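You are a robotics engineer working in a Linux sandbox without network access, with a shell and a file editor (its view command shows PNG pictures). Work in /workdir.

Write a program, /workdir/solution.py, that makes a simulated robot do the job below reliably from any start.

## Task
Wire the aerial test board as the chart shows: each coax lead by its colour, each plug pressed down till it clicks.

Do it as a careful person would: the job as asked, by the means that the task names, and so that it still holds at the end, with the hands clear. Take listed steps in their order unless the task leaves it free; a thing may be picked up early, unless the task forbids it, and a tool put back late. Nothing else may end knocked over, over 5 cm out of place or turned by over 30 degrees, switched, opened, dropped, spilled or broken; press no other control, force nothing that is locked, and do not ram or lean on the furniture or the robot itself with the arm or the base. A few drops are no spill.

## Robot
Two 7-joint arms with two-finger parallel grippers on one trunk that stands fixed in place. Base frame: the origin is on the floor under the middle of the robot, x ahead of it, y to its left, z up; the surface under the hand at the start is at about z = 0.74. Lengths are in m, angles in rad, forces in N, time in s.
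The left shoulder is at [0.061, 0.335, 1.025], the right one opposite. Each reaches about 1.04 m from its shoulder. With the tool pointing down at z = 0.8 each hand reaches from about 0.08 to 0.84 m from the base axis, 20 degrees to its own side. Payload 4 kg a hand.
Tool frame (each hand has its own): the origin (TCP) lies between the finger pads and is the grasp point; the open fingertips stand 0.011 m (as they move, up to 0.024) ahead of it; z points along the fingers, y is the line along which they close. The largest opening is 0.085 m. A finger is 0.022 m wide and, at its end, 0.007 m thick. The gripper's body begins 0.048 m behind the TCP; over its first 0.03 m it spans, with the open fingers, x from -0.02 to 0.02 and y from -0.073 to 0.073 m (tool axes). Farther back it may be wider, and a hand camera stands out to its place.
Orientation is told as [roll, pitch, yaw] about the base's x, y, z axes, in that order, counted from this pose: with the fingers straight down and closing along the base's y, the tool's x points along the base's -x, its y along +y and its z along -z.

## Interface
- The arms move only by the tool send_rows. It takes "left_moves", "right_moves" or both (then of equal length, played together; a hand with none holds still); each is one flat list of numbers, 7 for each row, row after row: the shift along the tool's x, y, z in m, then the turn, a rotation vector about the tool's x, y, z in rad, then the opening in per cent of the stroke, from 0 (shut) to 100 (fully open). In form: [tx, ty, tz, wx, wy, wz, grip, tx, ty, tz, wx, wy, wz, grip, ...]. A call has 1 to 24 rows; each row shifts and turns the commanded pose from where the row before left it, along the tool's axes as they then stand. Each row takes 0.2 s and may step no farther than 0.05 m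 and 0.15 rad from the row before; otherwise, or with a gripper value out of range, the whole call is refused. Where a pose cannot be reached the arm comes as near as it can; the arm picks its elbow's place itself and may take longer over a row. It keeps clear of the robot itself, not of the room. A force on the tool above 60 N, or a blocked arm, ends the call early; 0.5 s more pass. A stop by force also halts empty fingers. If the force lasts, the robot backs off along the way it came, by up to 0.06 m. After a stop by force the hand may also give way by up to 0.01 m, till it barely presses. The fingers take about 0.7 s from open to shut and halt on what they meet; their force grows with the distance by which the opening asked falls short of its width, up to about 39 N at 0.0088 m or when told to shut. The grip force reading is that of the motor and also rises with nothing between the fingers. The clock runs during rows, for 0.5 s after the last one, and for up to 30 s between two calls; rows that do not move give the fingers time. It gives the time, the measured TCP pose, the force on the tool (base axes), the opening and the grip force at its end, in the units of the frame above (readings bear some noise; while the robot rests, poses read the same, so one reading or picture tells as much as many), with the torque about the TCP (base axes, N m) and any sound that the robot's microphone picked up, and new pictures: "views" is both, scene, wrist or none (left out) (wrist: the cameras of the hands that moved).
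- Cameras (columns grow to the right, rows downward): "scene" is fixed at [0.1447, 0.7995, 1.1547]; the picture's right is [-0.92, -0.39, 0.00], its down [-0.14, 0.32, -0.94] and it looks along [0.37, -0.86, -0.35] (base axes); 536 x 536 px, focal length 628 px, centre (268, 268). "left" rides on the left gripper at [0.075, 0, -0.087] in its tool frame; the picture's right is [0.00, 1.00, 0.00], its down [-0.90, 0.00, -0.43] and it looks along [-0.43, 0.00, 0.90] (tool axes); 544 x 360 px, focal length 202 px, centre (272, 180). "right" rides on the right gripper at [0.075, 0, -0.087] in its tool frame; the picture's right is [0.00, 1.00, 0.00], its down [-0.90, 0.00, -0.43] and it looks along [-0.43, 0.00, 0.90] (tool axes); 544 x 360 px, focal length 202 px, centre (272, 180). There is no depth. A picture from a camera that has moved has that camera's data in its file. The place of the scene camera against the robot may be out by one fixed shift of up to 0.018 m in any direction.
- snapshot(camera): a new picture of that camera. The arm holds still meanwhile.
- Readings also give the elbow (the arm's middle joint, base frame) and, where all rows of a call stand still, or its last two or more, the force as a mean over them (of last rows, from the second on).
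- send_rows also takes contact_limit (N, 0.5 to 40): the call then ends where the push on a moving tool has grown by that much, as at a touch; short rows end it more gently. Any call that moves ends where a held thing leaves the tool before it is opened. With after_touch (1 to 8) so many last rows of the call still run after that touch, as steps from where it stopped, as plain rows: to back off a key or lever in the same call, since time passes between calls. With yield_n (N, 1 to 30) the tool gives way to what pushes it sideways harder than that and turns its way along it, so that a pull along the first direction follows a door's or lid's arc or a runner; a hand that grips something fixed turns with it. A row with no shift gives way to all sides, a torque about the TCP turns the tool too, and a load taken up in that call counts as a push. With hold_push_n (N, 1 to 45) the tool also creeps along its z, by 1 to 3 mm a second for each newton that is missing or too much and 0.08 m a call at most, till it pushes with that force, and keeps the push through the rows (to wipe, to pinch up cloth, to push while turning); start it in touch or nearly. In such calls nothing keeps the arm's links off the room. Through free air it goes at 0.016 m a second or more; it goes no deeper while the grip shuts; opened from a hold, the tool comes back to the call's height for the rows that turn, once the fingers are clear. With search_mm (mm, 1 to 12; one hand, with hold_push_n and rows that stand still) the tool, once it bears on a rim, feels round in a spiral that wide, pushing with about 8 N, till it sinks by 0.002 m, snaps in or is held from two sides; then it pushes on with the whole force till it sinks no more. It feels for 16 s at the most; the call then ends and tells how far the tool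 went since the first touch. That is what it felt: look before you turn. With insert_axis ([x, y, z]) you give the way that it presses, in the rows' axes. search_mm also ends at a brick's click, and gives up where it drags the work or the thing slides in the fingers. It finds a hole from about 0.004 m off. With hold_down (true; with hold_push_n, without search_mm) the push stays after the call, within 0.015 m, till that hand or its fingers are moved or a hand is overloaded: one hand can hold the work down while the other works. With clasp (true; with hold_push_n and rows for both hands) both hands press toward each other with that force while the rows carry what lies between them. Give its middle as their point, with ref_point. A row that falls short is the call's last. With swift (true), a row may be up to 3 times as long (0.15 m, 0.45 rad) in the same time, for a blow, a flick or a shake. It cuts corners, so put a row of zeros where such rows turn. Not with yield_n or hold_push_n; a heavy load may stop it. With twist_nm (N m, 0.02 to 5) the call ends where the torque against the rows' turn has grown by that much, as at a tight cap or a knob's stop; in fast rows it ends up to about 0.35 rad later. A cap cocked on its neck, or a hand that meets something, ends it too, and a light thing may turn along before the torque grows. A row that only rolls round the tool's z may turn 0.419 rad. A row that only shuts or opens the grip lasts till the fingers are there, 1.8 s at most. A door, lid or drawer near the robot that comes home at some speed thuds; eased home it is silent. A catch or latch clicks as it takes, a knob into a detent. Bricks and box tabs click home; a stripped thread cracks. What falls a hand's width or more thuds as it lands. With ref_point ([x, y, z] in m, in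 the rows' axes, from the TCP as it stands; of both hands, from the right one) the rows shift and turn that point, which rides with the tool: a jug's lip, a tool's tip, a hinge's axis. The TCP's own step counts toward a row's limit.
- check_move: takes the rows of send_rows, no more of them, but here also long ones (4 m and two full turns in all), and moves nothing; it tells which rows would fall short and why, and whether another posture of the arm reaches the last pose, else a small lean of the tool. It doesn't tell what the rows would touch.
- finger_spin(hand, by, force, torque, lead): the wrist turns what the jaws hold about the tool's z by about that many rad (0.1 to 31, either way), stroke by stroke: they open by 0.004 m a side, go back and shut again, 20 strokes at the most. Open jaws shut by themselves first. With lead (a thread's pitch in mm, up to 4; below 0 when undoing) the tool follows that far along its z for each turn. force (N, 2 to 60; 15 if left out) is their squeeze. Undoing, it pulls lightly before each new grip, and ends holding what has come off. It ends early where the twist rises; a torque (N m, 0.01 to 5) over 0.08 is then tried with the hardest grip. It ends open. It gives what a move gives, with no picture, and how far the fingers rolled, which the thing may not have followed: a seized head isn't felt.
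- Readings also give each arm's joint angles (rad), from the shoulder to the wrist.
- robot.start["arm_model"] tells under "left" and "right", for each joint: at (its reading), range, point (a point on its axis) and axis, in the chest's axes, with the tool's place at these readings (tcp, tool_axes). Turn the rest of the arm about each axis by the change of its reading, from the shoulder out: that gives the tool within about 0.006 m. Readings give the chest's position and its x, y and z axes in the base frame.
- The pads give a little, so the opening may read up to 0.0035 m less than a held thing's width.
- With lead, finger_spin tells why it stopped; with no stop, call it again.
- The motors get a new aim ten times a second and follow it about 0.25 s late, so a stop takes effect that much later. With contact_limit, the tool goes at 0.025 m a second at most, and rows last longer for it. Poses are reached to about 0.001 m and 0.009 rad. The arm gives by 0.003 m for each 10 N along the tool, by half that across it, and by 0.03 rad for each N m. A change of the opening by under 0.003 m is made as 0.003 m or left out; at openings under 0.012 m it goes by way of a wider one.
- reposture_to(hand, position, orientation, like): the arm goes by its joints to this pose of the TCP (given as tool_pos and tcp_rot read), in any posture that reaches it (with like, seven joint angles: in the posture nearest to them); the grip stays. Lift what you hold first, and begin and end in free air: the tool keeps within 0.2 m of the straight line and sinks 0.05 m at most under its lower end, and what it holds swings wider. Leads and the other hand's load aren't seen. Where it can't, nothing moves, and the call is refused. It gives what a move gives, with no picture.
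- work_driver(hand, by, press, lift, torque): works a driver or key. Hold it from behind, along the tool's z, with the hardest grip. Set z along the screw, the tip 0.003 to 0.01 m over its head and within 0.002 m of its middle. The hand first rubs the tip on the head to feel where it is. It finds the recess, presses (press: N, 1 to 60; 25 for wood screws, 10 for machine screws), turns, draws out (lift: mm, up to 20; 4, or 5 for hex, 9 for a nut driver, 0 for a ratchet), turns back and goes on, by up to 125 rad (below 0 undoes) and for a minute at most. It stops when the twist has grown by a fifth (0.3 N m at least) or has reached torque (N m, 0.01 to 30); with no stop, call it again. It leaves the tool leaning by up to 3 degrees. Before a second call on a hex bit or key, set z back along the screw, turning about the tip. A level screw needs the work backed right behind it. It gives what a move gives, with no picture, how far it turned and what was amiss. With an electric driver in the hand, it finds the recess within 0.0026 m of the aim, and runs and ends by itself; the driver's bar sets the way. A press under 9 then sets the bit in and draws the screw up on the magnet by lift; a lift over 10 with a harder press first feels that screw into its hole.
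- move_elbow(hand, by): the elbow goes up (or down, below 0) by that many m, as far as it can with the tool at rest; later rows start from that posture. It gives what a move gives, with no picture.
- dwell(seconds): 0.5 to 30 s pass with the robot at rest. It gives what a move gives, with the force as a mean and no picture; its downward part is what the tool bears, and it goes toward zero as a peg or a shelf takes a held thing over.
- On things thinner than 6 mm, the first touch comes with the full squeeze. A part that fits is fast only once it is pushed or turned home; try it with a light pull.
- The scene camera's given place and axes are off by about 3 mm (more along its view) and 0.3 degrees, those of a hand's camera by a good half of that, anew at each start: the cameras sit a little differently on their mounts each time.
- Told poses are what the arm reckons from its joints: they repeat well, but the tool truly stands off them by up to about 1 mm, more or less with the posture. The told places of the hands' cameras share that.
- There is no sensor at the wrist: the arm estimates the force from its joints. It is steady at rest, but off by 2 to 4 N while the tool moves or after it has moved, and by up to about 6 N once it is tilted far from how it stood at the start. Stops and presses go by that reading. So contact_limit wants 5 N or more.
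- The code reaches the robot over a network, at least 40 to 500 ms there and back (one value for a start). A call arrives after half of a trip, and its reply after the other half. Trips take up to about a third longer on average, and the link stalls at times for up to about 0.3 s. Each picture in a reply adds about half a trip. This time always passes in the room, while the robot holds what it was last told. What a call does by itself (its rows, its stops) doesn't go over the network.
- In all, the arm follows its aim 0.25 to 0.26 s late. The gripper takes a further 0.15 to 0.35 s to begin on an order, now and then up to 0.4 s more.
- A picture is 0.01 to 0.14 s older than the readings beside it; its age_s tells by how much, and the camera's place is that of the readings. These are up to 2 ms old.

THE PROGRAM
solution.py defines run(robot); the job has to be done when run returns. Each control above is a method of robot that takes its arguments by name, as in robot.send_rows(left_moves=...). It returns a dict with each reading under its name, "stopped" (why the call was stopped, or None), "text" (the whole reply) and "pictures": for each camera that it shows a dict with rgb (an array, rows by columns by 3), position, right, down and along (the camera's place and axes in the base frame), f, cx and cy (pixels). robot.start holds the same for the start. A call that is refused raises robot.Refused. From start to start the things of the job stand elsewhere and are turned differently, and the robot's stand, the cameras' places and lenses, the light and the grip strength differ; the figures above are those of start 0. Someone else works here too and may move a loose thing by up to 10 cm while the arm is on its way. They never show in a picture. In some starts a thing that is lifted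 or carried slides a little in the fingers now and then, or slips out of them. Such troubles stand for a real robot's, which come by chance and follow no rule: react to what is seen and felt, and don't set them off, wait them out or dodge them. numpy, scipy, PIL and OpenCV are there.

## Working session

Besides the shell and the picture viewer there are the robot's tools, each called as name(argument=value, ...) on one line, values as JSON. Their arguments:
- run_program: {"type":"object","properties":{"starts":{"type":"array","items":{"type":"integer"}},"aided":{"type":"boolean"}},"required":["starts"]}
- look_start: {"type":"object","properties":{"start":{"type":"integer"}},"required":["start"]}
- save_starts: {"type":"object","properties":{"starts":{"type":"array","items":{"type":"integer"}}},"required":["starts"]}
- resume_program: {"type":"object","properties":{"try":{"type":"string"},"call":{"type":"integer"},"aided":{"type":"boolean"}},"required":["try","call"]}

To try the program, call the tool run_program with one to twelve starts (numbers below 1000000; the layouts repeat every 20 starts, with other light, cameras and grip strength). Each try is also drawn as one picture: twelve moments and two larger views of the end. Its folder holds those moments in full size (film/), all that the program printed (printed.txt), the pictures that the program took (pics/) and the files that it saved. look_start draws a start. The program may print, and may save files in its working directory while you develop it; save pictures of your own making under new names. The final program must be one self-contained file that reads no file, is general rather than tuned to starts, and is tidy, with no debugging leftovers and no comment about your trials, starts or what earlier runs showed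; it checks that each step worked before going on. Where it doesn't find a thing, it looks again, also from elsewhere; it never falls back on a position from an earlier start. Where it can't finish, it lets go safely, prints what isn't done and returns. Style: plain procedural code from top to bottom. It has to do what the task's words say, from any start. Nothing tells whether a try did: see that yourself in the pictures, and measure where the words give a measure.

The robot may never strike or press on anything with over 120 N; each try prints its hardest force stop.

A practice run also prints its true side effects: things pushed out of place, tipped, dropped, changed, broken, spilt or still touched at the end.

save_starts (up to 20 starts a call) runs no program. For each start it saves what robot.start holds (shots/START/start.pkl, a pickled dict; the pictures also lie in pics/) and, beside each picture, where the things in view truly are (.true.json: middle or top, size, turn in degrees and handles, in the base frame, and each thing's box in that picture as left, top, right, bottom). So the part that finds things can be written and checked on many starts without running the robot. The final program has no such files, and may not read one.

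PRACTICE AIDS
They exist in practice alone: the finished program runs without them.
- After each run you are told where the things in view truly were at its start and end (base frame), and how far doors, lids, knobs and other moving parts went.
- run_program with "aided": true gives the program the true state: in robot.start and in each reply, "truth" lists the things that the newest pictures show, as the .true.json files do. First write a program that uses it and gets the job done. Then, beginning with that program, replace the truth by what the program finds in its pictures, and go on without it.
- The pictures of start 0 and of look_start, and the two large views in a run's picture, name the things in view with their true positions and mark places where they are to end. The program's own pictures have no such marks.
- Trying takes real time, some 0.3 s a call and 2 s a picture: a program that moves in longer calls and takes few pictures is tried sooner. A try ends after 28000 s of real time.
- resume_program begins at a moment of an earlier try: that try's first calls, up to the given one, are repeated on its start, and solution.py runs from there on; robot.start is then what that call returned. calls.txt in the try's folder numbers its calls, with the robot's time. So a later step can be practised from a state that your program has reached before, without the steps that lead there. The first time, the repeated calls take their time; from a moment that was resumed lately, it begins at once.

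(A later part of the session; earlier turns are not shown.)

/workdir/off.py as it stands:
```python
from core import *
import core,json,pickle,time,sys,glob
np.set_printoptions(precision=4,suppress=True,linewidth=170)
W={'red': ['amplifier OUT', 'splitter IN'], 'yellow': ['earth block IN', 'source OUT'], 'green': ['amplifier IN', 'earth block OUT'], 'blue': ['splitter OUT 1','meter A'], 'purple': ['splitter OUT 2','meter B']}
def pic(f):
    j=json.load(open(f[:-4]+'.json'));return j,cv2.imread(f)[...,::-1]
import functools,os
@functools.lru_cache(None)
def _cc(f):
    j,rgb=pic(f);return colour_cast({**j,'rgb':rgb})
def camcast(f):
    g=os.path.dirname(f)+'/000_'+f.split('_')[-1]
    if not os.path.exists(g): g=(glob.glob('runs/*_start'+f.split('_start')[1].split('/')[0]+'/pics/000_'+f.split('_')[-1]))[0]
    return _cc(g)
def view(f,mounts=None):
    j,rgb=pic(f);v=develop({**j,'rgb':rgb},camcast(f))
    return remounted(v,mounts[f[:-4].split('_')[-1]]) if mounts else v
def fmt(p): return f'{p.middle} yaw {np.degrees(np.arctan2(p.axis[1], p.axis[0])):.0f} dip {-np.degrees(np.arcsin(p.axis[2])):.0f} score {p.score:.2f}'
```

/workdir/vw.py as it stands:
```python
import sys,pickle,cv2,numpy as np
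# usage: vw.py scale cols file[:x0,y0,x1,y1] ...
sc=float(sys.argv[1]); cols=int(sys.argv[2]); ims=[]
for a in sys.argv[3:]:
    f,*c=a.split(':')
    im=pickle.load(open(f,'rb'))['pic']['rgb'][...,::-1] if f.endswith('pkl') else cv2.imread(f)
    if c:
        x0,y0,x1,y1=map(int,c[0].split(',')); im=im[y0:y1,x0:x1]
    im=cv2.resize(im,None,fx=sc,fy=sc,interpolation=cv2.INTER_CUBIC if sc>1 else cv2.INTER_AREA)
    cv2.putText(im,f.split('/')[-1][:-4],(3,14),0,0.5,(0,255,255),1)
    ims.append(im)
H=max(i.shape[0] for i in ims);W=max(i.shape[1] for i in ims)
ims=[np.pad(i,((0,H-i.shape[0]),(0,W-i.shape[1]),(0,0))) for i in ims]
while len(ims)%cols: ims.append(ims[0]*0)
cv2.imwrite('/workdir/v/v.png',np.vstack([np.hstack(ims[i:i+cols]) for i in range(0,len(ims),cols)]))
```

```bash
cd /workdir && sed -n 420,820p src/d_job.py; cat dev.py
```

```text
def pushed_plug(job, colour, plan):
    """A second plug as the hand's camera now shows it, if the hand has pushed it away by its cord; else None."""
    view = snapshot(job, plan.hand)
    for plug in find_plugs(job, [view], colour):
        ends = plug.middle + np.outer([SHOULDER, -SHOULDER], plug.axis)
        planned = plan.plug.middle + np.outer([SHOULDER, -SHOULDER], plan.plug.axis)
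        if 0.004 < np.linalg.norm(np.cross(unit(ends - view.eye), planned - view.eye), axis=1).max() < 0.08:
            return plug
    return None


def close_in(job, colour, plan):
    """Bring the fingers just over the plug, and after it if it gives way."""
    move(job, plan.hand, grasp_stance(plan.plug, plan.lean, plan.side, HOVER - 0.01), plan.gap, still=2)
    for _ in range(4):
        move(job, plan.hand, grasp_stance(plan.plug, plan.lean, plan.side, 0.02), plan.gap)
        plug = plan.anchor in job.seated and plan.plug.middle[2] < TABLE + 0.03 and pushed_plug(job, colour, plan)
        if not plug:
            return
        aim_at(plan, plug)
        if np.isinf(stance_cost(job, plan.hand, grasp_stance(plug, plan.lean, plan.side), plan.gap)):
            break
    raise RuntimeError("the plug slid away from the fingers")


def make_room(job, plan, grasp):
    """Push aside what lies against a plug: open the fingers where they have met it, then astride the plug's cord."""
    behind = shifted(grasp, 0.029 * heading(plan.side))
    if clearance(job, plan.hand, hand_balls([grasp, behind], 0.06)).min() > 0:
        lean_down(job, plan.hand, np.zeros((6, 3)), 0.06, hold_push_n=5)
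        move(job, plan.hand, shifted(grasp, 0.03 * UP), 0.06)
        move(job, plan.hand, shifted(behind, 0.02 * UP), 0.014, still=4)
        move(job, plan.hand, behind, 0.014, contact_limit=8)
        lean_down(job, plan.hand, np.zeros((6, 3)), 0.06, hold_push_n=5)
        move(job, plan.hand, shifted(behind, 0.03 * UP), 0.06)


def pick_up(job, plan):
    """From just over the plug, grip it and lift it a little: off the table, or out of its socket."""
    hand, grasp, source = plan.hand, grasp_stance(plan.plug, plan.lean, plan.side), plan.plug.socket
    if not move(job, hand, grasp, plan.gap, contact_limit=10):
        if source is None:
            make_room(job, plan, grasp)
        raise RuntimeError("something was in the fingers' way")
    set_fingers(job, hand, 0, 6)
    if not holds_plug(job, hand):
        raise RuntimeError("the plug was not gripped cleanly")
    pops = job.pops
    move(job, hand, shifted(grasp, 0.04 * UP), 0, step=0.008)
    if source and (job.pops > pops or holds_plug(job, hand)):
        job.seated.discard(source)
        job.home.discard(source)
    check_grip(job, hand)


def slide_in_hand(job, colour, plan):
    """How far the held plug has slid toward its tip, as far as the hand's camera can tell."""
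    check_grip(job, plan.hand)
    view, (position, axes) = snapshot(job, plan.hand), measured_pose(job, plan.hand)
    upright = holding(plan.lean, np.zeros(3), np.pi / 2, 0)
    into_hand = axes @ pose_of(upright)[1].T
    shift, score = plug_shift(view, colour, position + into_hand @ (PLUG_MIDDLE * UP - upright[:3]), into_hand @ -UP)
    if score < 0.2:
        return 0
    if not -0.013 < shift < 0.012:
        raise RuntimeError("the plug does not sit rightly in the fingers")
    return shift


def push_down(job, hand, depth, force):
    """Go straight down, slowly, till the push has grown by this force.  Returns the hand's height."""
    move(job, hand, shifted(aimed_stance(job, hand), -depth * UP), 0, step=0.0015, contact_limit=force)
    job.aims[hand] = measured_pose(job, hand)
    return job.aims[hand][0][2]


def lean_down(job, hand, shifts, gap, **options):
    """Make these shifts while the hand bears straight down.  Returns the hand's height."""
    axes = job.aims[hand][1]
    rows = [np.r_[shift @ axes, 0, 0, 0] for shift in shifts]
    send(job, hand, rows, gap, None, insert_axis=(-UP @ axes).tolist(), **options)
    return job.aims[hand][0][2]


def place_hand(job, hand, stance):
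    """Go to a stance close by, wherever the last push has left the hand."""
    if not swing(job, hand, pose_of(stance), joints(job, hand)):
        move(job, hand, stance, job.reply[hand + "_finger_gap"] * (not holds_plug(job, hand)))


def at_neck(job, name, lean, yaw):
    """The stance with the fingers' lowest edge at the neck of a plug that stands unclicked in a socket."""
    pitch = lean - np.pi / 2
    edge = tool_axes(0, pitch, yaw) @ (FINGER_CORNER * [-1, 1, 1])
    return np.r_[socket_top(job, name) + NECK_HEIGHT * UP - edge, pitch, yaw]


def height_in_socket(job, hand, colour, name):
    """How far over its seat the hand's camera sees a plug in a socket, or None."""
    shift, score = plug_shift(snapshot(job, hand), colour, seated_middle(job, name) + CATCH * UP, -UP)
    return CATCH - shift if score > 0.45 else None


def push_by_neck(job, hand, name, neck, ahead):
    """Bear on the shoulder of a plug that leans so far ahead in its socket, and sway it till it clicks."""
    clicks = job.clicks
    place_hand(job, hand, shifted(neck, ahead * heading(neck[4])))
    if set_fingers(job, hand, 0, 6) < 0.012:
        height = lean_down(job, hand, np.zeros((5, 3)), 0, hold_push_n=23)
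        for sway in np.copysign(1, ahead) * np.array(SWAYS):
            for _ in range(8):
                way = neck[:3] + turned(UP, neck[4]) @ np.r_[sway, 0] - job.aims[hand][0]
                way[2] = 0
                if (job.clicks > clicks or height < neck[2] - 0.013 or np.linalg.norm(way) < 0.001
                        or job.reply[hand + "_ft_force"] @ unit(way) < -9):
                    break
                height = lean_down(job, hand, np.outer([0.001, 0.001, 0], unit(way)), 0, hold_push_n=23)
        lean_down(job, hand, np.zeros((2, 3)), 0.012, hold_push_n=6)
    if job.clicks > clicks:
        job.home.add(name)


def push_by_barrel(job, hand, stance):
    """Push a held plug that has entered its socket.  The arm gives way forward under load, so the hand aims back."""
    clicks = job.clicks
    for ahead in PUSH_OFFSETS:
        height = job.aims[hand][0][2]
        if job.clicks == clicks and height > stance[2] - 0.014:
            place_hand(job, hand, np.r_[(stance[:3] + ahead * heading(stance[4]))[:2], height, stance[3:]])
            push_down(job, hand, height - stance[2] + 0.028, 25)


def press_home(job, colour, plan):
    """Put the held plug into its socket, by feel if need be, and push till it clicks."""
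    hand, clicks = plan.hand, job.clicks
    for width in (3, 5, 8):
        place_hand(job, hand, shifted(plan.goal, 0.018 * UP))
        if np.linalg.norm((measured_pose(job, hand)[0] - plan.goal[:3])[:2]) > 0.004:
            raise RuntimeError(f"the {hand} arm does not reach the socket")
        rim = shifted(plan.goal, slide_in_hand(job, colour, plan) * UP)
        move(job, hand, shifted(rim, 0.005 * UP), 0, step=0.005, contact_limit=8)
        if push_down(job, hand, 0.018, 8) > rim[2] - 0.0035 and holds_plug(job, hand):
            lean_down(job, hand, np.zeros((5, 3)), 0, hold_push_n=9, search_mm=width)
        check_grip(job, hand)
        found = job.aims[hand][0] - rim[:3]
        if found[2] < -0.002 and np.linalg.norm(found[:2]) < 0.008 and job.clicks == clicks:
            push_by_barrel(job, hand, shifted(rim, found * [0.4, 0.4, 0]))
            if job.clicks == clicks and found[2] < -0.0035 and np.linalg.norm(found[:2]) < 0.0035:
                if (height_in_socket(job, hand, colour, plan.socket) or 0) < CATCH + 0.003:
                    break
        if job.clicks > clicks:
            break
        move(job, hand, shifted(aimed_stance(job, hand), 0.02 * UP), 0, step=0.008)
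    else:
        raise RuntimeError("the plug did not go into its socket")
    job.seated.add(plan.socket)
    if job.clicks > clicks:
        job.home.add(plan.socket)
    else:
        ahead = np.clip((job.aims[hand][0] - plan.goal[:3]) @ heading(plan.goal[4]) + 0.0015, -0.004, 0.005)
        set_fingers(job, hand, 0.023, 5)
        push_by_neck(job, hand, plan.socket, at_neck(job, plan.socket, plan.lean, plan.goal[4]), ahead)


def press_again(job, colour, name, chance):
    """Look closely at a plug that stands in its socket unclicked, and push it down."""
    costs = [(cost + chance(), hand, lean, yaw) for hand, lean in product(HANDS, LEANS)
             for yaw, cost in zip(YAWS, seat_costs(without(job, name), hand, lean, name))]
    for cost, hand, lean, yaw in sorted(costs)[:20]:
        neck = at_neck(job, name, lean, yaw)
        postures = route_postures(job, hand, route([drawn_back(neck, HOVER), neck]), False)
        if np.isfinite(cost) and postures is not None:
            break
    else:
        raise RuntimeError(f"no hand reaches the plug in {name}")
    rest(job, other_hand(hand))
    travel(job, hand, drawn_back(neck, HOVER), postures[0])
    try:
        move(job, hand, drawn_back(neck, HOVER - 0.01), 0.032, still=2)
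        move(job, hand, neck, 0.032, contact_limit=8)
        seen = height_in_socket(job, hand, colour, name)
        if seen is None or seen > 2.5 * CATCH:
            job.seated.remove(name)
        else:
            push_by_neck(job, hand, name, neck, 0.001)
    finally:
        let_go(job, hand, 0.032)
    if name not in job.home:
        raise RuntimeError(f"the plug in {name} did not click")


def put_down(job, plan):
    """Lay a held plug on the table again: a first plug on the landing place, a second where it lay."""
    here, corners = aimed_stance(job, plan.hand), carry_corners(job, plan)
    nearest = np.argmin([np.linalg.norm(corner[:3] - here[:3]) for corner in corners])
    here[4] = corners[nearest][4] + wrap(here[4] - corners[nearest][4])
    way = corners[nearest::-1]
    if plan.landing is not None:
        over = holding(plan.lean, plan.landing + (0.04 + PLUG_RADIUS) * UP, 0, corners[-1][4])
        way = [corners[nearest], corners[-2], over]
    follow(job, plan.hand, [here] + way)
    move(job, plan.hand, shifted(way[-1], -0.038 * UP), 0, contact_limit=8)


def carry_out(job, colour, plan):
    """Go to the planned plug, grip it, bring it to its goal and leave it there."""
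    rest(job, other_hand(plan.hand))
    travel(job, plan.hand, high_over(plan), plan.posture)
    if plan.plug.socket is None:
        job.hints[colour] = [np.r_[plan.plug.middle[:2], TABLE]]
        sight_plug(job, colour, plan)
    try:
        close_in(job, colour, plan)
        pick_up(job, plan)
        job.bends.pop(colour, None)
        follow(job, plan.hand, carry_corners(job, plan))
        if plan.landing is not None:
            if plan.plug.socket is None:
                job.bends[colour] = plan.goal[4] + plan.bend
            job.landed[colour].append(plan.landing)
            job.hints[colour] = [np.r_[(0.6 * plan.landing + 0.4 * plan.goal[:3])[:2], TABLE]]
        if plan.socket:
            press_home(job, colour, plan)
        else:
            move(job, plan.hand, shifted(plan.goal, 0.002 * UP), 0, contact_limit=8)
    except RuntimeError:
        if holds_plug(job, plan.hand):
            put_down(job, plan)
        job.hints[colour] = [np.r_[job.aims[plan.hand][0][:2], TABLE]] + job.hints[colour]
        raise
    finally:
        let_go(job, plan.hand, plan.gap)


def seat_again(job, colour, name, clutter, chance):
    """Draw the plug out of a socket and seat it afresh; a loose second plug is set down anew on the way.

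    That needs the way in which the cord bends.  Where it is not known, the lead is laid out on the table instead."""
    middle = seated_middle(job, name) + (0 if name in job.home else CATCH) * UP
    plug, emptied = SimpleNamespace(middle=middle, axis=-UP, score=1.0, socket=name), without(job, name)
    known = colour in job.bends or job.seated.issuperset(job.wiring[colour])
    for goals in (socket_goals, table_goals) if known else (table_goals, socket_goals):
        plan = choose_plan(emptied, colour, [plug], goals(emptied, colour, clutter, chance), clutter, chance)
        if plan:
            return carry_out(job, colour, plan)
    raise RuntimeError(f"no hand can take the plug in {name}")


# ---------------------------------------------------------------- the job

def advance_lead(job, colour, stuck, chance):
    """Seat one more plug of a lead.  If there is no way to, or if the job is stuck on it, lay the lead anew."""
    anchors = [name for name in job.wiring[colour] if name in job.seated]
    unclicked = [name for name in anchors if name not in job.home]
    if unclicked and stuck:
        return seat_again(job, colour, unclicked[0], {}, chance)
    if unclicked:
        return press_again(job, colour, unclicked[0], chance)
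    plugs, clutter = survey(job, colour, 4 if anchors else 10, chance)
    plan = None
    if plugs and not stuck:
        plan = choose_plan(job, colour, plugs, socket_goals(job, colour, clutter, chance), clutter, chance)
    if not plan and anchors:
        return seat_again(job, colour, anchors[0], clutter, chance)
    if not plugs:
        raise RuntimeError("no loose plug was found")
    plan = plan or choose_plan(job, colour, plugs, table_goals(job, colour, clutter, chance), clutter, chance)
    if not plan:
        raise RuntimeError("no hand can take a plug")
    return carry_out(job, colour, plan)


def board_views(job):
    """Views of the sockets from the left, from the right and from above, as (side, view) with 0 for above."""
    views = []
    for side in (1, -1, 0):
        for u, pitch in ((-0.13, -0.55), (-0.11, -0.4), (-0.09, -0.2)) if side else ((-0.03, 0),):
            eye = to_base(job.board, (u, 0.16 * side, 0.19 if side else 0.36))
            try:
                views.append((side, look(job, HANDS[side < 0], eye, pitch, job.board[2] - 0.5 * side)))
                break
            except RuntimeError:
                continue
    return views


def apparent_heights(job):
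    """How far over their seats the plugs are seen.  Those whose sockets show empty are left out."""
    views, heights = board_views(job), {}
    for colour, ends in job.wiring.items():
        for name in job.seated.intersection(ends):
            fits = [(side, *plug_shift(view, colour, seated_middle(job, name), -UP)) for side, view in views]
            empty = any(socket_pixel(view, socket_top(job, name)) is not None for _, view in views)
            if not empty or any(score > 0.45 for _, _, score in fits):
                heights[name] = np.mean([-shift for side, shift, score in fits if side and score > 0.6] or CATCH / 2)
    return heights


def take_stock(job):
    """Each click is a plug gone home and each pop one come out.  After a pop, look which plug it was."""
    if len(job.home) > job.clicks - job.pops:
        heights = apparent_heights(job)
        job.seated, job.home = set(heights), job.home.intersection(heights)
        while len(job.home) > max(0, job.clicks - job.pops):
            job.doubted.append(max(job.home, key=lambda name: heights[name] - CATCH * job.doubted.count(name)))
            job.home.remove(job.doubted[-1])
    if len(job.seated) == job.clicks - job.pops:
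        job.home = set(job.seated)


def unwired(job, colour):
    """The sockets of a lead in which no plug has clicked home."""
    return [name for name in job.wiring[colour] if name not in job.home]


def wire_lead(job, colour, dice):
    """Seat both plugs of a lead.  Chance adds to the costs of later attempts, so that these take other ways."""
    failures = 0
    for attempt in range(9):
        take_stock(job)
        if not unwired(job, colour):
            return
        try:
            advance_lead(job, colour, failures % 3 == 2, lambda: 0.7 * max(0, attempt - 1) * dice.random())
            failures = 0
        except (RuntimeError, ValueError) as trouble:
            print(f"{colour} lead: {trouble}")
            failures += 1


def lead_order(job):
    """From right to left, first the leads to the back row, then those that arch over them along the front row."""
    places = {colour: np.array([SOCKETS[name] for name in ends]) for colour, ends in job.wiring.items()}
    return sorted(places, key=lambda colour: (-places[colour][:, 0].max(), places[colour][:, 1].min()))


def clear_hands(job):
    """Bring both hands up and away from the board."""
    for hand in HANDS:
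        try:
            rest(job, hand)
        except RuntimeError as trouble:
            print(trouble)


def wire_board(job):
    """Wire the leads in their order.  One that comes out again is the next; one that fails waits for the others."""
    dice, failed = np.random.default_rng(0), dict.fromkeys(job.wiring, 0)
    for _ in range(20):
        if len(job.home) == len(SOCKETS):
            clear_hands(job)
        take_stock(job)
        left = [colour for colour in lead_order(job) if unwired(job, colour)]
        if not left:
            return
        colour = min(left, key=failed.get)
        wire_lead(job, colour, dice)
        failed[colour] += bool(unwired(job, colour))


def new_job(robot):
    """What is known before the first look."""
    job = SimpleNamespace(
        robot=robot, reply=robot.start, arms={hand: arm_model(robot.start, hand) for hand in HANDS},
        mounts={hand: np.zeros(6) for hand in HANDS},  # each camera's mounting error
        casts={hand: colour_cast(robot.start["pictures"][hand]) for hand in HANDS},
        board=np.array(WORK_MIDDLE), chart=np.add(WORK_MIDDLE, (0.2, 0, 0)),  # to keep clear of, till they are found
        wiring={},  # for each colour, its two sockets
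        hints={},  # for each colour, where its loose plugs are thought to be
        bends={},  # for each colour, the way in which the cord bends from its first plug
        landed={colour: [] for colour in HUES},  # where its second plug has been set down so far
        seated=set(), home=set(),  # the sockets in which a plug stands, and those in which it has clicked
        doubted=[],  # the sockets that have been blamed for a pop
        clicks=0, pops=0)
    job.aims = {hand: measured_pose(job, hand) for hand in HANDS}
    job.idle = {hand: arm_balls(job.arms[hand], joints(job, hand)[None])[0] for hand in HANDS}
    return job


def run(robot):
    job = new_job(robot)
    try:
        views = find_board(job)
        read_chart(job)
        job.hints = {colour: plug_spots(job, views, colour) for colour in HUES}
        wire_board(job)
    except (RuntimeError, ValueError) as trouble:
        print(f"stopped: {trouble}")
    clear_hands(job)
    missing = [f"{colour} to {name}" for colour in job.wiring for name in unwired(job, colour)]
    if missing or not job.wiring:
        print("not done:", ", ".join(missing) or "no lead is wired")
    else:
        print("done: all leads are wired as the chart shows, and every plug has clicked")


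# ================================================================ DEV HOOKS
import time as _time, pickle as _pickle, traceback as _tb
np.set_printoptions(precision=4, suppress=True, linewidth=200)
_LOG = open('log.txt', 'w')
_S = SimpleNamespace(t=0, n=0, pic=0, job=None, plan=None, truth=[], t0=_time.time(), colour=None)
WATCH = False
def log(*a): print(f'[{_S.t:6.1f} #{_S.n}]', *a, file=_LOG, flush=True)
def _tp(colour):
    return [(np.array(t['centre']), t['yaw'] - 90, 90 - t['tilt']) for t in _S.truth if t['name'] == colour + ' coax plug']
def _fmt(p): return f'{p.middle} yaw {np.degrees(np.arctan2(p.axis[1], p.axis[0])):.0f} dip {-np.degrees(np.arcsin(p.axis[2])):.0f} score {p.score:.2f}'
def _err(p, colour):
    T = _tp(colour)
    if not T: return ''
    c, y, d = min(T, key=lambda t: np.linalg.norm(t[0] - p.middle))
    return f' ERR {np.round((p.middle - c) * 1000, 1)} dyaw {np.degrees(wrap(np.arctan2(p.axis[1], p.axis[0]) - np.radians(y))):.0f} truedip {d}'
class _Proxy:
    def __init__(s, robot): s._r = robot; s.start = robot.start; s.Refused = robot.Refused
    def __getattr__(s, name):
        def call(**k):
            try: r = getattr(s._r, name)(**k)
            except s.Refused as e: log('REFUSED', name, e, np.round(k.get('position', 0), 3), np.round(k.get('like', 0), 2)); raise
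            _S.n += 1; _S.t = r.get('time_s', _S.t)
            if r.get('pictures'):
                _S.truth = r.get('truth', []); _S.pic += 1
            extra = [l for l in r['text'].split('\n') if l and not l.startswith(('left_', 'right_', 'chest', 'time_s')) and 'joints allow' not in l]
            h = k.get('hand') or ('left' if 'left_moves' in k else 'right')
            if name == 'snapshot': log('   snap', k['camera'], 'pic', _S.pic, [l for l in extra if 'heard' in l])
            else:
                dq = np.abs(np.array(r[h + '_joint angles']) - k['like']).max() if 'like' in k else 0
                log('  ', name[:4], h[0], r[h + '_tool_pos'], np.degrees(r[h + '_tcp_rot']).round(), 'F', r[h + '_ft_force'], 'gap', r[h + '_finger_gap'], 'G', r[h + '_grasp_force'], f'dq{dq:.2f}' if dq > .2 else '', ' | '.join(extra)[:400], 'Q', np.round(r[h + '_joint angles'], 2))
            return r
        return call
def _wrapf(name, before=None, after=None):
    f = globals()[name]
    def g(*a, **k):
        if before: before(*a, **k)
        r = f(*a, **k)
        if after: after(r, *a, **k)
        return r
    globals()[name] = g
def _inhand(job, hand, cam):
    cam and listen(job, job.robot.snapshot(camera=cam)); p, R = measured_pose(job, hand); plan = _S.plan
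    st = grasp_stance(plan.plug, plan.lean, plan.side); want = (plan.plug.middle - st[:3]) @ pose_of(st)[1]
    for c, y, d in _tp(_S.colour):
        if np.linalg.norm(c - p) < 0.04: log('INHAND off', np.round(((c - p) @ R - want) * 1000, 1), 'dip', d, 'want %.0f' % np.degrees(plan.lean - tool_angles(R)[1]))
        else: log('OTHER', c, 'rel', (c - p) @ turned(UP, tool_angles(R)[2]), 'yaw', y, 'dip', d)
def _a_board(r, job): _S.job = job; log('BOARD', job.board, job.mounts)
_wrapf('find_board', after=_a_board)
_wrapf('fit_board', after=lambda r, *a: log('fit_board', r[0], r[2]))
_wrapf('match_chart', after=lambda r, *a: log('match_chart', r, [t for t in _S.truth if 'chart' in t['name']]))
_wrapf('find_plugs', after=lambda r, job, v, c: [log('FOUND' if len(v) > 1 else 'ONEVIEW', c, _fmt(p) + _err(p, c)) for p in r] or log('FOUND none' if len(v) > 1 else 'ONEVIEW none', c, _tp(c)))
def _b_seat(job, colour, *a):
    _S.colour = colour; _pickle.dump(({k: v for k, v in vars(job).items() if k != 'robot'}, _S.n), open(f'state_{_S.n}.pkl', 'wb')); log('=== SEAT', colour, 'real %.0f' % (_time.time() - _S.t0))
_wrapf('advance_lead', before=_b_seat)
def _a_plan(p, job, *a):
    _S.plan = p
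    if not p: return log('PLAN NONE')
    log('PLAN', p.hand, p.socket, 'tilt', p.tilt, 'cost %.1f lean %.0f gyaw %.0f yaw %.0f gap %.3f' % (p.cost, *np.degrees([p.lean, p.side, p.goal[4]]), p.gap), 'land', p.landing if p.landing is None else p.landing[:2], 'plug', p.plug.middle, 'sense', p.sense, 'bend %.0f' % np.degrees(wrap(p.bend)), 'top', socket_top(job, p.socket)[:2] if p.socket else '')
_wrapf('choose_plan', after=_a_plan)
_wrapf('seat_again', before=lambda job, c, n, *a: log('AGAIN', c, n))
_wrapf('sight_plug', after=lambda r, job, c, plan: log('SIGHT', _fmt(plan.plug) + _err(plan.plug, c)))
def _a_pick(r, job, plan):
    if WATCH: _inhand(job, plan.hand, plan.hand)
_wrapf('pick_up', after=_a_pick)
def _a_swing(r, job, hand, *a):
    if WATCH > 1 and holds_plug(job, hand): _inhand(job, hand, 'scene')
_wrapf('swing', after=_a_swing)
def _a_slide(r, job, c, plan): log('SLIDE %.1f' % (r * 1000)); _inhand(job, plan.hand, None)
_wrapf('slide_in_hand', after=_a_slide)
_wrapf('plug_shift', after=lambda r, v, c, m, a: log('shift', _S.colour, m, np.round(r, 4)))
_wrapf('lean_down', before=lambda *a, **k: 'search_mm' in k and log('FEEL_', k))
_wrapf('push_by_neck', before=lambda *a: log('ROCK_', a[2]))
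_wrapf('press_again', before=lambda job, c, n, *a: log('REPRESS', n))
_wrapf('height_in_socket', after=lambda r, job, h, c, n: log('HEIGHT', r, 'true', [np.round(p[0] - seated_middle(job, n), 4) for p in _tp(c) if np.linalg.norm(p[0] - seated_middle(job, n)) < .03]))
_wrapf('press_home', after=lambda r, job, c, plan: log('PRESSED off', np.round((measured_pose(job, plan.hand)[0] - plan.goal[:3]) * 1000 + [0, 0, 10], 1), 'UNCLICKED' if plan.socket not in job.home else ''))
_wrapf('apparent_heights', after=lambda r, job: log('CHECKED', len(r), {k: round(float(v) * 1000, 1) for k, v in r.items() if v > .0015}))
_wrapf('pushed_plug', after=lambda r, job, c, plan: log('LAST planned', _fmt(plan.plug) + _err(plan.plug, c), '| PUSHED ' + _fmt(r) + _err(r, c) if r else ''))
_wrapf('make_room', before=lambda *a: log('MAKEROOM'))
_print = print
def print(*a, **k):
    if not k: log('PRINT', *a)
    _print(*a, **k)
_run = run
RESUME = None
def _resume(robot):
    state, _S.n = _pickle.load(open(RESUME, 'rb')); job = SimpleNamespace(robot=robot, **state); _S.job = job
    job.home = getattr(job, 'home', None) or job.seated - set(getattr(job, 'raised', ())); job.casts = getattr(job, 'casts', None) or {h: TABLE_TINT for h in HANDS}; job.doubted = []; job.pops = job.clicks - len(job.home); job.bends = {k: v for k, v in job.bends.items() if k in HUES}; wire_board(job); [rest(job, h) for h in HANDS]; print('left', [unwired(job, c) for c in job.wiring])
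def run(robot):
    try: (_resume if RESUME else _run)(_Proxy(robot))
    except Exception: log(_tb.format_exc()); raise
    finally: log('END real %.0f' % (_time.time() - _S.t0))
```

```bash
cd /workdir && python pp.py -b 053 | cut -c1-220 | head -120
```

```text
## 053_start1028
#52 pur [r0.17 b+12 t-33 d27] R metB c10.9 45/39>135+ PUSHED PUSHED !plug slid away from the fingers
#76 pur R metB c11.2 45/40>135+ left the tool#94 !right arm was stopped: stopped (
#98 pur AGAIN L None c4.7 45/-30>-0 pop#112
#245 blu [r0.17 b+3 t-39 d25] R metA c3.1 45/33>-60- R UNCL
#393 red L ampOUT c6.0 45/-5>30 land102 nat+18 left the tool#410 !left arm was stopped: stopped (l
#518 gre - - - - AGAIN L ampIN c12.4 38/-105>-135 land126 nat-21 pop#547 OK-7
#570 gre - - - - AGAIN L None c3.6 38/-105>-0 pop#605
#652 gre [r0.17 b-10 t-53 d-0] R earOUT c3.8 45/-107>0+ OK-8 !done: all leads are wired as the
## 053_start1032
#54 pur [r0.14 b+9 t-44 d21] R metB c8.7 45/34>-60- REF OK-3
#349 gre [r0.16 b-17 t+32 d10] L earOUT c3.1 38/-76>0+ OK-1 !done: all leads are wired as the
## 053_start1035
#306 gre L ampIN c8.7 45/62>15 land84 nat+21 ROOM !something was in the fingers' wa
#364 gre [r0.14 b-20 t+41 d15] L earOUT c8.9 45/-55>15+ OK-6 !done: all leads are wired as the
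## 053_start1045
#130 blu [r0.15 b+12 t+4 d18] L metA c4.8 38/82>-60- left the tool#153 !plug was not gripped cleanly
#154 blu L metA c19.9 31/-177>-420- PUSHED pop#185 !plug slid away from the fingers thud#187 CHECKED 2 {}
#201 blu AGAIN R splOUT1 c9.4 45/-75>-75 land-102 nat-18 pop#218 F OK0
#303 yel L srcOUT c1.3 45/3>30 land102 nat+18 left the tool#323 !left arm was stopped: stopped (l
#425 red [r0.14 b-1 t+50 d13] L splIN c10.9 38/-46>0+ left the tool#445 !left arm was stopped: stopped (l
#520 gre [r0.15 b-13 t+34 d16] L earOUT c3.4 38/-62>-0+ OK-1 !done: all leads are wired as the
## 053_start1071
#125 blu [r0.08 b+11 t+12 d22] NONE AGAIN L splOUT1 c10.4 45/-105>-105 land-102 nat-18 pop#140 OK-3 pop#157 CHECKED 2 {}
#171 blu [r0.10 b+11 t+63 d27] NONE AGAIN R None c2.9 45/-15>0 pop#185
#227 blu [r0.08 b+4 t+29 d14] NONE AGAIN R splOUT1 c13.3 45/-75>-15 land-72 nat-18 pop#239 OK-0
#295 pur - - - - AGAIN R None c3.4 38/90>0 pop#333
#343 pur R splOUT2 c15.8 38/-30>135 land-126 nat-9 !plug no longer lies where it was
#352 pur - - - - - - - - - !no loose plug was found
#402 pur - - - - - - - - - !no loose plug was found
#452 pur [r0.17 b+20 t-76 d13] R splOUT2 c20.1 45/-22>135 land-114 nat-21 !plug no longer lies where it was
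#461 pur - - - - - - - - [r0.17 b+1 t-90 d12] R splOUT2 c19.3 38/-24>135 land-114 nat-21 !plug no longer lies where it was
#514 pur [r0.17 b+7 t-94 d-0] R None c8.4 8/-28>-0 !plug no longer lies where it was
#523 pur R splOUT2 c17.6 45/-13>135 land-126 nat-9 ROOM !something was in the fingers' wa
#545 pur - - [r0.17 b+19 t-83 d-4] R splOUT2 c20.4 31/-29>135 land-126 nat-9 !plug no longer lies where it was
#783 pur - - - - - - - - R splOUT2 c16.1 45/-24>135 land-126 nat-9 ROOM !something was in the fingers' wa
#853 pur - - - - - - - - !no loose plug was found
#894 pur - - - - - - - - !no loose plug was found
#935 pur [r0.17 b+15 t-81 d9] R splOUT2 c16.4 45/-27>135 land-126 nat-9 !plug no longer lies where it was
#944 pur [r0.17 b+20 t-82 d-5] R splOUT2 c18.3 38/-28>135 land-126 nat-9 !plug no longer lies where it was
#953 pur - - - - - - - - - !no loose plug was found
#1001 pur - - [r0.17 b+16 t-85 d-1] R splOUT2 c24.6 45/-31>135 land-126 nat-9 !plug no longer lies where it was
#1021 pur - - - - - - - - - !no loose plug was found
#1069 pur [r0.17 b+20 t-83 d-5] L None c9.5 -4/-29>-0 !plug no longer lies where it was
#1082 pur - - - - - - - - R splOUT2 c16.7 45/-26>135 land-126 nat-9 !plug no longer lies where it was
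#1138 pur [r0.17 b+17 t-84 d5] R splOUT2 c11.4 45/-30>135 land-126 nat-9 !plug no longer lies where it was
#1147 pur - - - - - - - - - !no loose plug was found
#1195 pur - - [r0.17 b+15 t-83 d2] R splOUT2 c18.1 31/-29>135 land-126 nat-9 !plug no longer lies where it was
#1215 pur - - [r0.17 b+15 t-84 d2] R splOUT2 c18.3 38/-30>135 land-126 nat-9 !plug no longer lies where it was
#1235 pur [r0.17 b+19 t-82 d-3] R None c7.6 20/-28>-0 !plug no longer lies where it was
#1244 pur - - R splOUT2 c17.8 38/-58>-225 land-120 nat-15 !plug no longer lies where it was
#1266 pur [r0.17 b+13 t-88 d1] R splOUT2 c14.0 45/-28>135 land-126 nat-9 !plug no longer lies where it was
#1277 pur [r0.17 b+23 t+99 d5] R None c10.6 8/153>0 !plug was not gripped cleanly
#1296 pur - R splOUT2 c16.5 45/-15>135 land-126 nat-9 !plug no longer lies where it was
#1310 pur - - - - - - - - [r0.17 b+11 t-63 d7] R splOUT2 c16.1 45/-9>135 land-126 nat-9 ROOM !something was in the fingers' wa
#1377 pur - - - - - - - - [r0.17 b+13 t-67 d13] R None c7.9 38/-13>-0 !plug no longer lies where it was
#1433 pur R splOUT2 c13.0 38/-10>135 land-120 nat-15 !plug no longer lies where it was
#1442 pur - - [r0.17 b+6 t-66 d19] R splOUT2 c18.8 45/-6>135 land-126 nat-9 ROOM !something was in the fingers' wa
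#1476 pur - - [r0.17 b+11 t-59 d21] R None c11.9 31/-5>-0 ROOM !something was in the fingers' wa
#1509 pur R splOUT2 c18.8 38/-17>135 land-126 nat-9 !plug no longer lies where it was
#1518 pur [r0.17 b+19 t-72 d-1] R splOUT2 c19.8 38/-18>135 land-126 nat-9 !plug no longer lies where it was
#1527 pur [r0.17 b+20 t-72 d-6] R None c8.9 20/-18>-0 !plug no longer lies where it was
#1536 pur - - - - - - - !no loose plug was found
#1585 pur - - - - - - - - R splOUT2 c16.4 45/-16>135 land-126 nat-9 !plug no longer lies where it was
#1639 pur [r0.17 b+19 t-71 d2] R None c7.2 8/-17>-0 !plug no longer lies where it was
#1648 pur - - - - - - - - !no loose plug was found
#1699 pur R splOUT2 c16.6 45/-17>135 land-126 nat-9 !plug no longer lies where it was
#1712 pur - - - - - - - - [r0.17 b+19 t-69 d4] !no loose plug was found
#1759 pur - - [r0.17 b+15 t-72 d4] R splOUT2 c18.4 38/-18>135 land-126 nat-9 !plug no longer lies where it was
#1779 pur [r0.17 b+20 t-72 d-5] R splOUT2 c17.5 38/-18>135 land-126 nat-9 !plug no longer lies where it was
#1788 pur [r0.17 b+20 t-73 d-3] R None c7.6 8/-19>-0 !plug no longer lies where it was
#1797 pur - - - - - - - - R splOUT2 c11.4 45/-17>135 land-126 nat-9 !plug no longer lies where it was
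#1849 pur - - - - - - - - [r0.17 b+17 t-71 d7] R splOUT2 c11.4 45/-17>135 land-126 nat-9 !plug no longer lies where it was
#1901 pur [r0.17 b+24 t+109 d4] R None c8.7 -4/163>0 ROOM !something was in the fingers' wa
#1925 pur - - R splOUT2 c16.8 45/-47>-225 land-126 nat-9 ROOM !something was in the fingers' wa
#1966 pur [r0.14 b+13 t-80 d26] R splOUT2 c17.2 38/-26>135 land-126 nat-9 ROOM !something was in the fingers' wa
#1990 pur [r0.12 b+9 t-121 d11] R None c8.7 8/-67>0 !plug no longer lies where it was
#1999 pur R splOUT2 c18.4 45/-67>-225 land-126 nat-9 !plug no longer lies where it was
#2010 pur [r0.12 b+9 t-122 d22] R splOUT2 c18.2 31/-68>-225 land-126 nat-9 !plug no longer lies where it was
#2019 pur [r0.14 b+25 t+104 d-21] R None c14.6 -4/158>0 !plug no longer lies where it was
#2030 pur R splOUT2 c15.4 38/-65>-225 land-126 nat-9 !plug no longer lies where it was
#2043 pur - - [r0.14 b+12 t-71 d25] R splOUT2 c16.1 45/-66>-225 land-126 nat-9 !plug no longer lies where it was
#2063 pur [r0.14 b+11 t-70 d23] R None c7.3 38/-16>-0 ROOM !something was in the fingers' wa
#2085 pur - - R splOUT2 c17.5 38/-67>-225 land-126 nat-9 !plug no longer lies where it was
#2105 pur [r0.16 b+13 t-69 d21] R splOUT2 c18.3 45/-15>135 land-120 nat-15 ROOM !something was in the fingers' wa
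#2129 pur - - - - - - - - [r0.17 b+8 t-83 d18] R None c8.1 31/-23>-0 ROOM !something was in the fingers' wa
#2194 pur - - - - - - - !no loose plug was found
#2235 pur - - - R splOUT2 c18.9 31/110>75 land-36 nat+21 !plug no longer lies where it was
#2268 pur [r0.15 b-78 t+155 d-0] R None c7.9 20/-61>-0 !plug no longer lies where it was
#2280 pur R splOUT2 c16.4 45/-65>-225 land-126 nat-9 !plug no longer lies where it was
#2291 pur [r0.17 b+24 t+105 d-23] NONE NONE !no hand can take a plug
#2295 pur [r0.17 b+14 t-66 d21] R None c7.0 8/-65>0 !plug no longer lies where it was
#2304 pur R splOUT2 c18.1 38/-67>-225 land-126 nat-9 !plug no longer lies where it was
#2313 pur [r0.17 b+14 t-69 d22] R splOUT2 c19.0 38/-15>135 land-126 nat-9 ROOM !something was in the fingers' wa
#2337 pur - - - - - - - [r0.17 b+13 t-72 d18] R None c7.8 38/-18>-0 ROOM !something was in the fingers' wa
#2430 pur [r0.07 b-33 t+27 d11] NONE AGAIN R splOUT2 c11.0 45/90>135 land-90 nat+0 pop#2445 F OK-10
#2463 pur [r0.09 b-30 t+23 d-0] NONE AGAIN L None c4.7 38/15>-0 REF !left arm has no free way
#2479 pur NONE AGAIN R None c3.4 38/90>0 pop#2497
#2545 pur [r0.12 b+18 t+129 d11] L metB c9.4 45/-177>-300+ OK-5 !done: all leads are wired as the
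## 053_start1076
#359 gre [r0.12 b+33 t-28 d14] R earOUT c3.5 45/-82>-0+ OK-2 !done: all leads are wired as the
## 053_start140
#52 pur - - - - AGAIN R splOUT2 c3.4 45/-105>-75 land-78 nat-27 pop#84 OK-1
#380 gre [r0.12 b-13 t+53 d27] L earOUT c3.4 38/-43>0+ F OK-2 !done: all leads are wired as the
## 053_start145
#89 blu R splOUT1 c5.9 45/33>-30 land-102 nat-18 REF OK-7
#338 gre [r0.11 b-16 t+52 d43] L earOUT c8.3 38/-44>-0+ OK-1 !done: all leads are wired as the
## 053_start152
#55 pur [r0.16 b+7 t-39 d16] R metB c6.3 45/39>-60- REF OK-1
#92 blu R splOUT1 c6.1 38/53>-45 land-108 nat-27 REF OK-1
#200 yel [r0.13 b-15 t+46 d15] NONE AGAIN L srcOUT c3.6 45/15>45 land126 nat+24 pop#214 OK-0
#332 gre NONE L None c8.9 8/-1>-0 ROOM !something was in the fingers' wa
#350 gre L ampIN c10.5 31/140>0 land72 nat+18 !plug no longer lies where it was
#361 gre [r0.06 b+38 t+116 d-0] L None c8.4 20/8>-0 ROOM !something was in the fingers' wa
#380 gre L ampIN c15.2 38/18>-135 land126 nat+9 F OK0 blocked#416
#417 gre pop#418 [r0.11 b+8 t-49 d14] L earOUT c3.7 31/-103>0+ OK-1 CHECKED 9 {'earth block IN': 2.5}
#467 yel NONE AGAIN L None c3.2 38/0>0 pop#483
#525 yel - - AGAIN L srcOUT c15.5 31/-75>-45 land72 nat+18 pop#550 OK-0
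#567 yel - - AGAIN L None c3.8 31/-75>0 pop#599
#611 yel L srcOUT c22.0 45/29>-30 land66 nat-6 REF OK0
```

```bash
cd /workdir && cat pp.py c.sh pic.py t_y.py rs.sh build.sh; ls runs | tail -15
```

```text
import sys,re,glob,numpy as np
# per-plug summary: pp.py run... ; one line per advance_lead
SH={'amplifier ':'amp','earth block ':'ear','splitter ':'spl','source ':'src','meter ':'met'}
def arr(s): return np.array(s.split(),float)
W=lambda a:(a+180)%360-180
ONLYBAD='-b' in sys.argv
for a in [x for x in sys.argv[1:] if x[0]!='-']:
  for f in sorted(glob.glob(f'runs/{a}*/log.txt')):
    print('##',f.split('/')[1]);txt=open(f).read();prev=None
    for blk in re.split(r'(?=\[ *[\d.]+ #\d+\] === SEAT)',txt)[1:]:
        m=re.match(r'\[ *[\d.]+ #(\d+)\] === SEAT (\w+)',blk);out=[f'#{m[1]} {m[2][:3]}'];c=m[2];bad=False
        n=len(re.findall(r'FOUND',blk));first=True
        for l in blk.split('\n'):
            if (m:=re.search(r'FOUND none',l)): out.append('-')
            elif (m:=re.search(r'FOUND \w+ \[(.*?)\] yaw (\S+) dip (\S+)',l)):
                if prev and prev[0]==c and first:
                    d=arr(m[1])[:2]-prev[1];out.append('[r%.2f b%+.0f t%+.0f d%s]'%(np.hypot(*d),W(np.degrees(np.arctan2(d[1],d[0]))-prev[2]),W(float(m[2])-prev[2]),m[3]));first=False
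            elif 'PLAN NONE' in l: out.append('NONE');bad=True
            elif (m:=re.search(r'PLAN (\w)\w+ (.*?) tilt (\S+) cost (\S+) lean (\S+) gyaw (\S+) yaw (\S+) gap \S+ land (None|\[.*?\]).*bend (\S+) top ?(?:\[(.*?)\])?',l)):
                s=m[2]
                for k,v in SH.items(): s=s.replace(k,v)
                o=f'{m[1].upper()} {s.replace(" ","")} c{m[4]} {m[5]}/{m[6]}>{m[7]}';prev=None;o+={'1':'+','-1':'-'}.get(re.search(r'sense (\S+)',l+' sense 0')[1],'')
                if m[8]!='None' and m[10]:
                    d=arr(m[8][1:-1])-arr(m[10]);b=np.degrees(np.arctan2(d[1],d[0]));o+=' land%.0f nat%+.0f'%(b,W(float(m[7])+float(m[9])-b));prev=(c,arr(m[10]),b)
                out.append(o)
            elif 'AGAIN' in l: out.append('AGAIN');bad=True
            elif (m:=re.search(r'SLIDE (\S+)',l)):
                if abs(float(m[1]))>3: out.append('s'+m[1])
            elif 'SHOVED' in l: out.append('SH');bad=True
            elif 'PUSHED' in l: out.append('PUSHED');bad=True
            elif 'MAKEROOM' in l: out.append('ROOM')
            elif 'FEEL_' in l: out.append('F')
            elif 'ROCK_' in l: out.append('R')
            elif (m:=re.search(r'PRESSED off \[(.*?)\]',l)): out.append('UNCL' if 'UNCL' in l else 'OK%.0f'%arr(m[1])[2]);bad|='UNCL' in l
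            elif 'REPRESS' in l: out.append(l[l.index('REPRESS'):]);bad=True
            elif (m:=re.search(r'PRINT (?:\w+ lead: )?(?:the )?(.*)',l)): out.append('!'+m[1][:32]);bad=True
            elif 'CHECKED' in l: out.append(l[l.index('CHECKED'):][:60])
            elif 'REFUSED' in l: out+=['REF']*(out[-1]!='REF');bad=True
            elif (m:=re.search(r'#(\d+)\].*(pop|thud|Error|left the tool|above 60|blocked)',l)): out.append(m[2]+'#'+m[1]);bad=True
        if bad or not ONLYBAD: print(' '.join(out))
#!/bin/bash
# c.sh run from to [grep-filter]
awk -v a=$2 -v b=$3 '{ if (match($0,/#[0-9]+\]/)) n=substr($0,RSTART+1,RLENGTH-2)+0; if (n>=a && n<=b) print }' /workdir/runs/$1/log.txt | grep -E "${4:-.}" | grep -v "snap [a-z]* pic [0-9]* \[\]" | sed -E 's/^\[ *[0-9.]+ (#[0-9]+)\]/\1/; s/ Q \[.*//; s/stopped in row [0-9]+ \([a-z ]*\): the force on the tool changed[^|]*/STOP/; s/send ([lr]) /\1 /; s/ G [0-9.]*//; s/array//g; s/ +/ /g; s/-0\. /0 /g' | cut -c1-${W:-170}
import sys,os,re
from ds import pics
# pic.py scale cols run:call[:crop] ... -> the last picture at or before a call
fs=[]
for a in sys.argv[3:]:
    run,call,*crop=a.split(':');P=pics('runs/'+run);k=None
    for l in open(f'runs/{run}/log.txt'):
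        m=re.search(r'#(\d+)\].*snap \w+ pic (\d+)',l)
        if m and int(m[1])<=int(call): k=int(m[2])
    fs.append(':'.join([P[k-1]]+crop))
os.system(f'python3 vw.py {sys.argv[1]} {sys.argv[2]} '+' '.join(fs))
from core import *
import core,pickle,re,sys
from ds import *
import ds
np.set_printoptions(precision=3,suppress=True,linewidth=170)
def views_of(run,calls):
    P=pics('runs/'+run);out=[]
    L=open(f'runs/{run}/log.txt').read()
    for c in calls:
        m=re.search(rf'#{c}\].*snap (\w+) pic (\d+)',L);out.append((m[1],P[int(m[2])-1]))
    return out
def state(run,n):
    f=f'runs/{run}/state_{n}.pkl'
    if not os.path.exists(f): print('no state',f,file=sys.stderr);f=sorted(glob.glob(f'runs/{run}/state_*.pkl'),key=lambda f:abs(int(f.split('_')[-1][:-4])-n))[0]
    return SimpleNamespace(**pickle.load(open(f,'rb'))[0])
if __name__=='__main__':
    job=state('023_start1',157)
    for calls in ((183,185),(187,189)):
        V=[view(f,job.mounts) for h,f in views_of('023_start1',calls)]
        for v in V:
            for p in ([0.354,0.335,0.749],[0.355,0.292,0.749]):
                c,r=np.rint(project(v,np.array(p))).astype(int);s=np.s_[r-4:r+5,c-4:c+5]
                print(c,r,[np.percentile(x[s],[10,50,90]).round(2) for x in (v.hue,v.saturation,v.brightness,bench_mask(job,v,'yellow'))])
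        print([(p.middle,p.score) for p in find_plugs(job,V,'yellow')])
        cv2.imwrite('v/m%d.png'%calls[0],np.hstack([bench_mask(job,v,'yellow') for v in V])*255)
#!/bin/bash
# rs.sh : build a resume experiment that picks the state file by the robot's time, stops after one plug is seated
cd /workdir; cat x1.py > x2.py; cat >> x2.py <<EOT
RESUME='/workdir/runs/$1/state_$2.pkl'
EOT
[ -n "$3" ] && cat >> x2.py <<EOT
def _stop(*a):
    _S.done = getattr(_S, 'done', 0) + 1
    if _S.done >= $3: raise SystemExit
_wrapf('press_home', after=_stop)
EOT
./build.sh dev.py x2.py
#!/bin/bash
# build.sh [dev files...] -> solution.py
cd /workdir; cat src/a_head.py src/b_see.py src/c_arm.py src/d_job.py > core.py; cat core.py "$@" > solution.py; python3 -c "import ast;ast.parse(open('/workdir/solution.py').read())"
050_start157
051_start140
052_start140
053_start1028
053_start1032
053_start1035
053_start1045
053_start1071
053_start1076
053_start140
053_start145
053_start152
053_start153
053_start154
053_start157
```

```bash
cd /workdir && W=200 ./c.sh 053_start1071 295 470 "SEAT|FOUND|PLAN|SIGHT|PRINT|AGAIN" | head -50; cat ds.py | head -50
```

```text
#295 === SEAT purple real 439
#302 FOUND none purple [(([ 0.42 , -0.084, 0.795]), -223.0, 87), (([0.548, 0.095, 0.763]), 16.0, 18)]
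#308 FOUND none purple [(([ 0.42 , -0.084, 0.795]), -223.0, 87), (([0.548, 0.095, 0.763]), 16.0, 18)]
#313 FOUND none purple [(([ 0.42 , -0.084, 0.795]), -223.0, 87), (([0.548, 0.095, 0.763]), 16.0, 18)]
#321 FOUND none purple [(([ 0.42 , -0.084, 0.795]), -223.0, 87), (([0.548, 0.095, 0.763]), 16.0, 18)]
#321 AGAIN purple splitter OUT 2
#321 PLAN right None tilt 0 cost 3.4 lean 38 gyaw 90 yaw 0 gap 0.032 land [ 0.5004 -0.2254] plug [ 0.4202 -0.0847 0.794 ] sense 0 bend 90 top 
#343 === SEAT purple real 494
#347 FOUND purple [ 0.3707 -0.2431 0.7549] yaw 150 dip -12 score 0.66 ERR [22.7 -6.1 0.9] dyaw 136 truedip 25
#347 PLAN right splitter OUT 2 tilt 0 cost 15.8 lean 38 gyaw -30 yaw 135 gap 0.023 land [ 0.2762 -0.283 ] plug [ 0.3707 -0.2431 0.7549] sense 0 bend 90 top [ 0.4202 -0.0847]
#352 PRINT purple lead: the plug no longer lies where it was seen
#352 === SEAT purple real 509
#356 FOUND none purple [(([ 0.348, -0.237, 0.754]), 14.0, 25), (([ 0.35 , -0.219, 0.747]), -228.0, 0)]
#362 FOUND none purple [(([ 0.348, -0.237, 0.754]), 14.0, 25), (([ 0.35 , -0.219, 0.747]), -228.0, 0)]
#367 FOUND none purple [(([ 0.348, -0.237, 0.754]), 14.0, 25), (([ 0.35 , -0.219, 0.747]), -228.0, 0)]
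#374 FOUND none purple [(([ 0.348, -0.237, 0.754]), 14.0, 25), (([ 0.35 , -0.219, 0.747]), -228.0, 0)]
#381 FOUND none purple [(([ 0.348, -0.237, 0.754]), 14.0, 25), (([ 0.35 , -0.219, 0.747]), -228.0, 0)]
#385 FOUND none purple [(([ 0.348, -0.237, 0.754]), 14.0, 25), (([ 0.35 , -0.219, 0.747]), -228.0, 0)]
#391 FOUND none purple []
#396 FOUND none purple []
#402 FOUND none purple [(([ 0.348, -0.237, 0.754]), 14.0, 25), (([ 0.35 , -0.219, 0.747]), -228.0, 0)]
#402 PRINT purple lead: no loose plug was found
#402 === SEAT purple real 552
#406 FOUND none purple [(([ 0.348, -0.237, 0.754]), 14.0, 25), (([ 0.35 , -0.219, 0.747]), -228.0, 0)]
#412 FOUND none purple [(([ 0.348, -0.237, 0.754]), 14.0, 25), (([ 0.35 , -0.219, 0.747]), -228.0, 0)]
#418 FOUND none purple [(([ 0.348, -0.237, 0.754]), 14.0, 25), (([ 0.35 , -0.219, 0.747]), -228.0, 0)]
#425 FOUND none purple [(([ 0.348, -0.237, 0.754]), 14.0, 25), (([ 0.35 , -0.219, 0.747]), -228.0, 0)]
#431 FOUND none purple [(([ 0.348, -0.237, 0.754]), 14.0, 25), (([ 0.35 , -0.219, 0.747]), -228.0, 0)]
#435 FOUND none purple [(([ 0.348, -0.237, 0.754]), 14.0, 25), (([ 0.35 , -0.219, 0.747]), -228.0, 0)]
#441 FOUND none purple []
#446 FOUND none purple []
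#452 FOUND none purple [(([ 0.348, -0.237, 0.754]), 14.0, 25), (([ 0.35 , -0.219, 0.747]), -228.0, 0)]
#452 PRINT purple lead: no loose plug was found
#452 === SEAT purple real 598
#456 FOUND purple [ 0.3733 -0.2445 0.7542] yaw 158 dip 13 score 0.61 ERR [25.3 -7.5 0.2] dyaw 144 truedip 25
#456 PLAN right splitter OUT 2 tilt 0 cost 20.1 lean 45 gyaw -22 yaw 135 gap 0.023 land [ 0.3206 -0.3086] plug [ 0.3733 -0.2445 0.7542] sense 0 bend 90 top [ 0.4202 -0.0847]
#461 PRINT purple lead: the plug no longer lies where it was seen
#461 === SEAT purple real 613
#465 FOUND none purple [(([ 0.348, -0.237, 0.754]), 14.0, 25), (([ 0.35 , -0.219, 0.747]), -228.0, 0)]
from off import *
import re,os
from t_f3 import mounts
def pics(run):
    return [f for f in sorted(glob.glob(run+'/pics/*.png'),key=lambda f:int(os.path.basename(f).split('_')[0])) if not os.path.basename(f).startswith('000')]
def sights(run,key='SIGHT'):
    """(colour, files, true middle, true dip, est middle, yaw, dip)"""
    P=pics(run);out=[];last=[];colour=None
    for l in open(run+'/log.txt'):
        m=re.search(r'=== SEAT (\w+)',l)
        if m: colour=m[1]
        m=re.search(r'snap (left|right) pic (\d+)',l)
        if m: last=last[-1:]+[P[int(m[2])-1]]
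        m=re.search(key+r' .*?\[(.*?)\] yaw (\S+) dip (\S+) score (\S+) ERR \[(.*?)\] dyaw \S+ truedip (\S+)',l)
        if m:
            e=np.array(m[1].split(),float);out.append((colour,list(last),e-np.array(m[5].split(),float)/1000,float(m[6]),e,float(m[2]),float(m[3])))
    return out
```

```bash
cd /workdir && python pic.py 1.3 2 053_start1071:338 053_start1071:342 053_start1071:347 053_start1071:349
```

```text
(no output)
```

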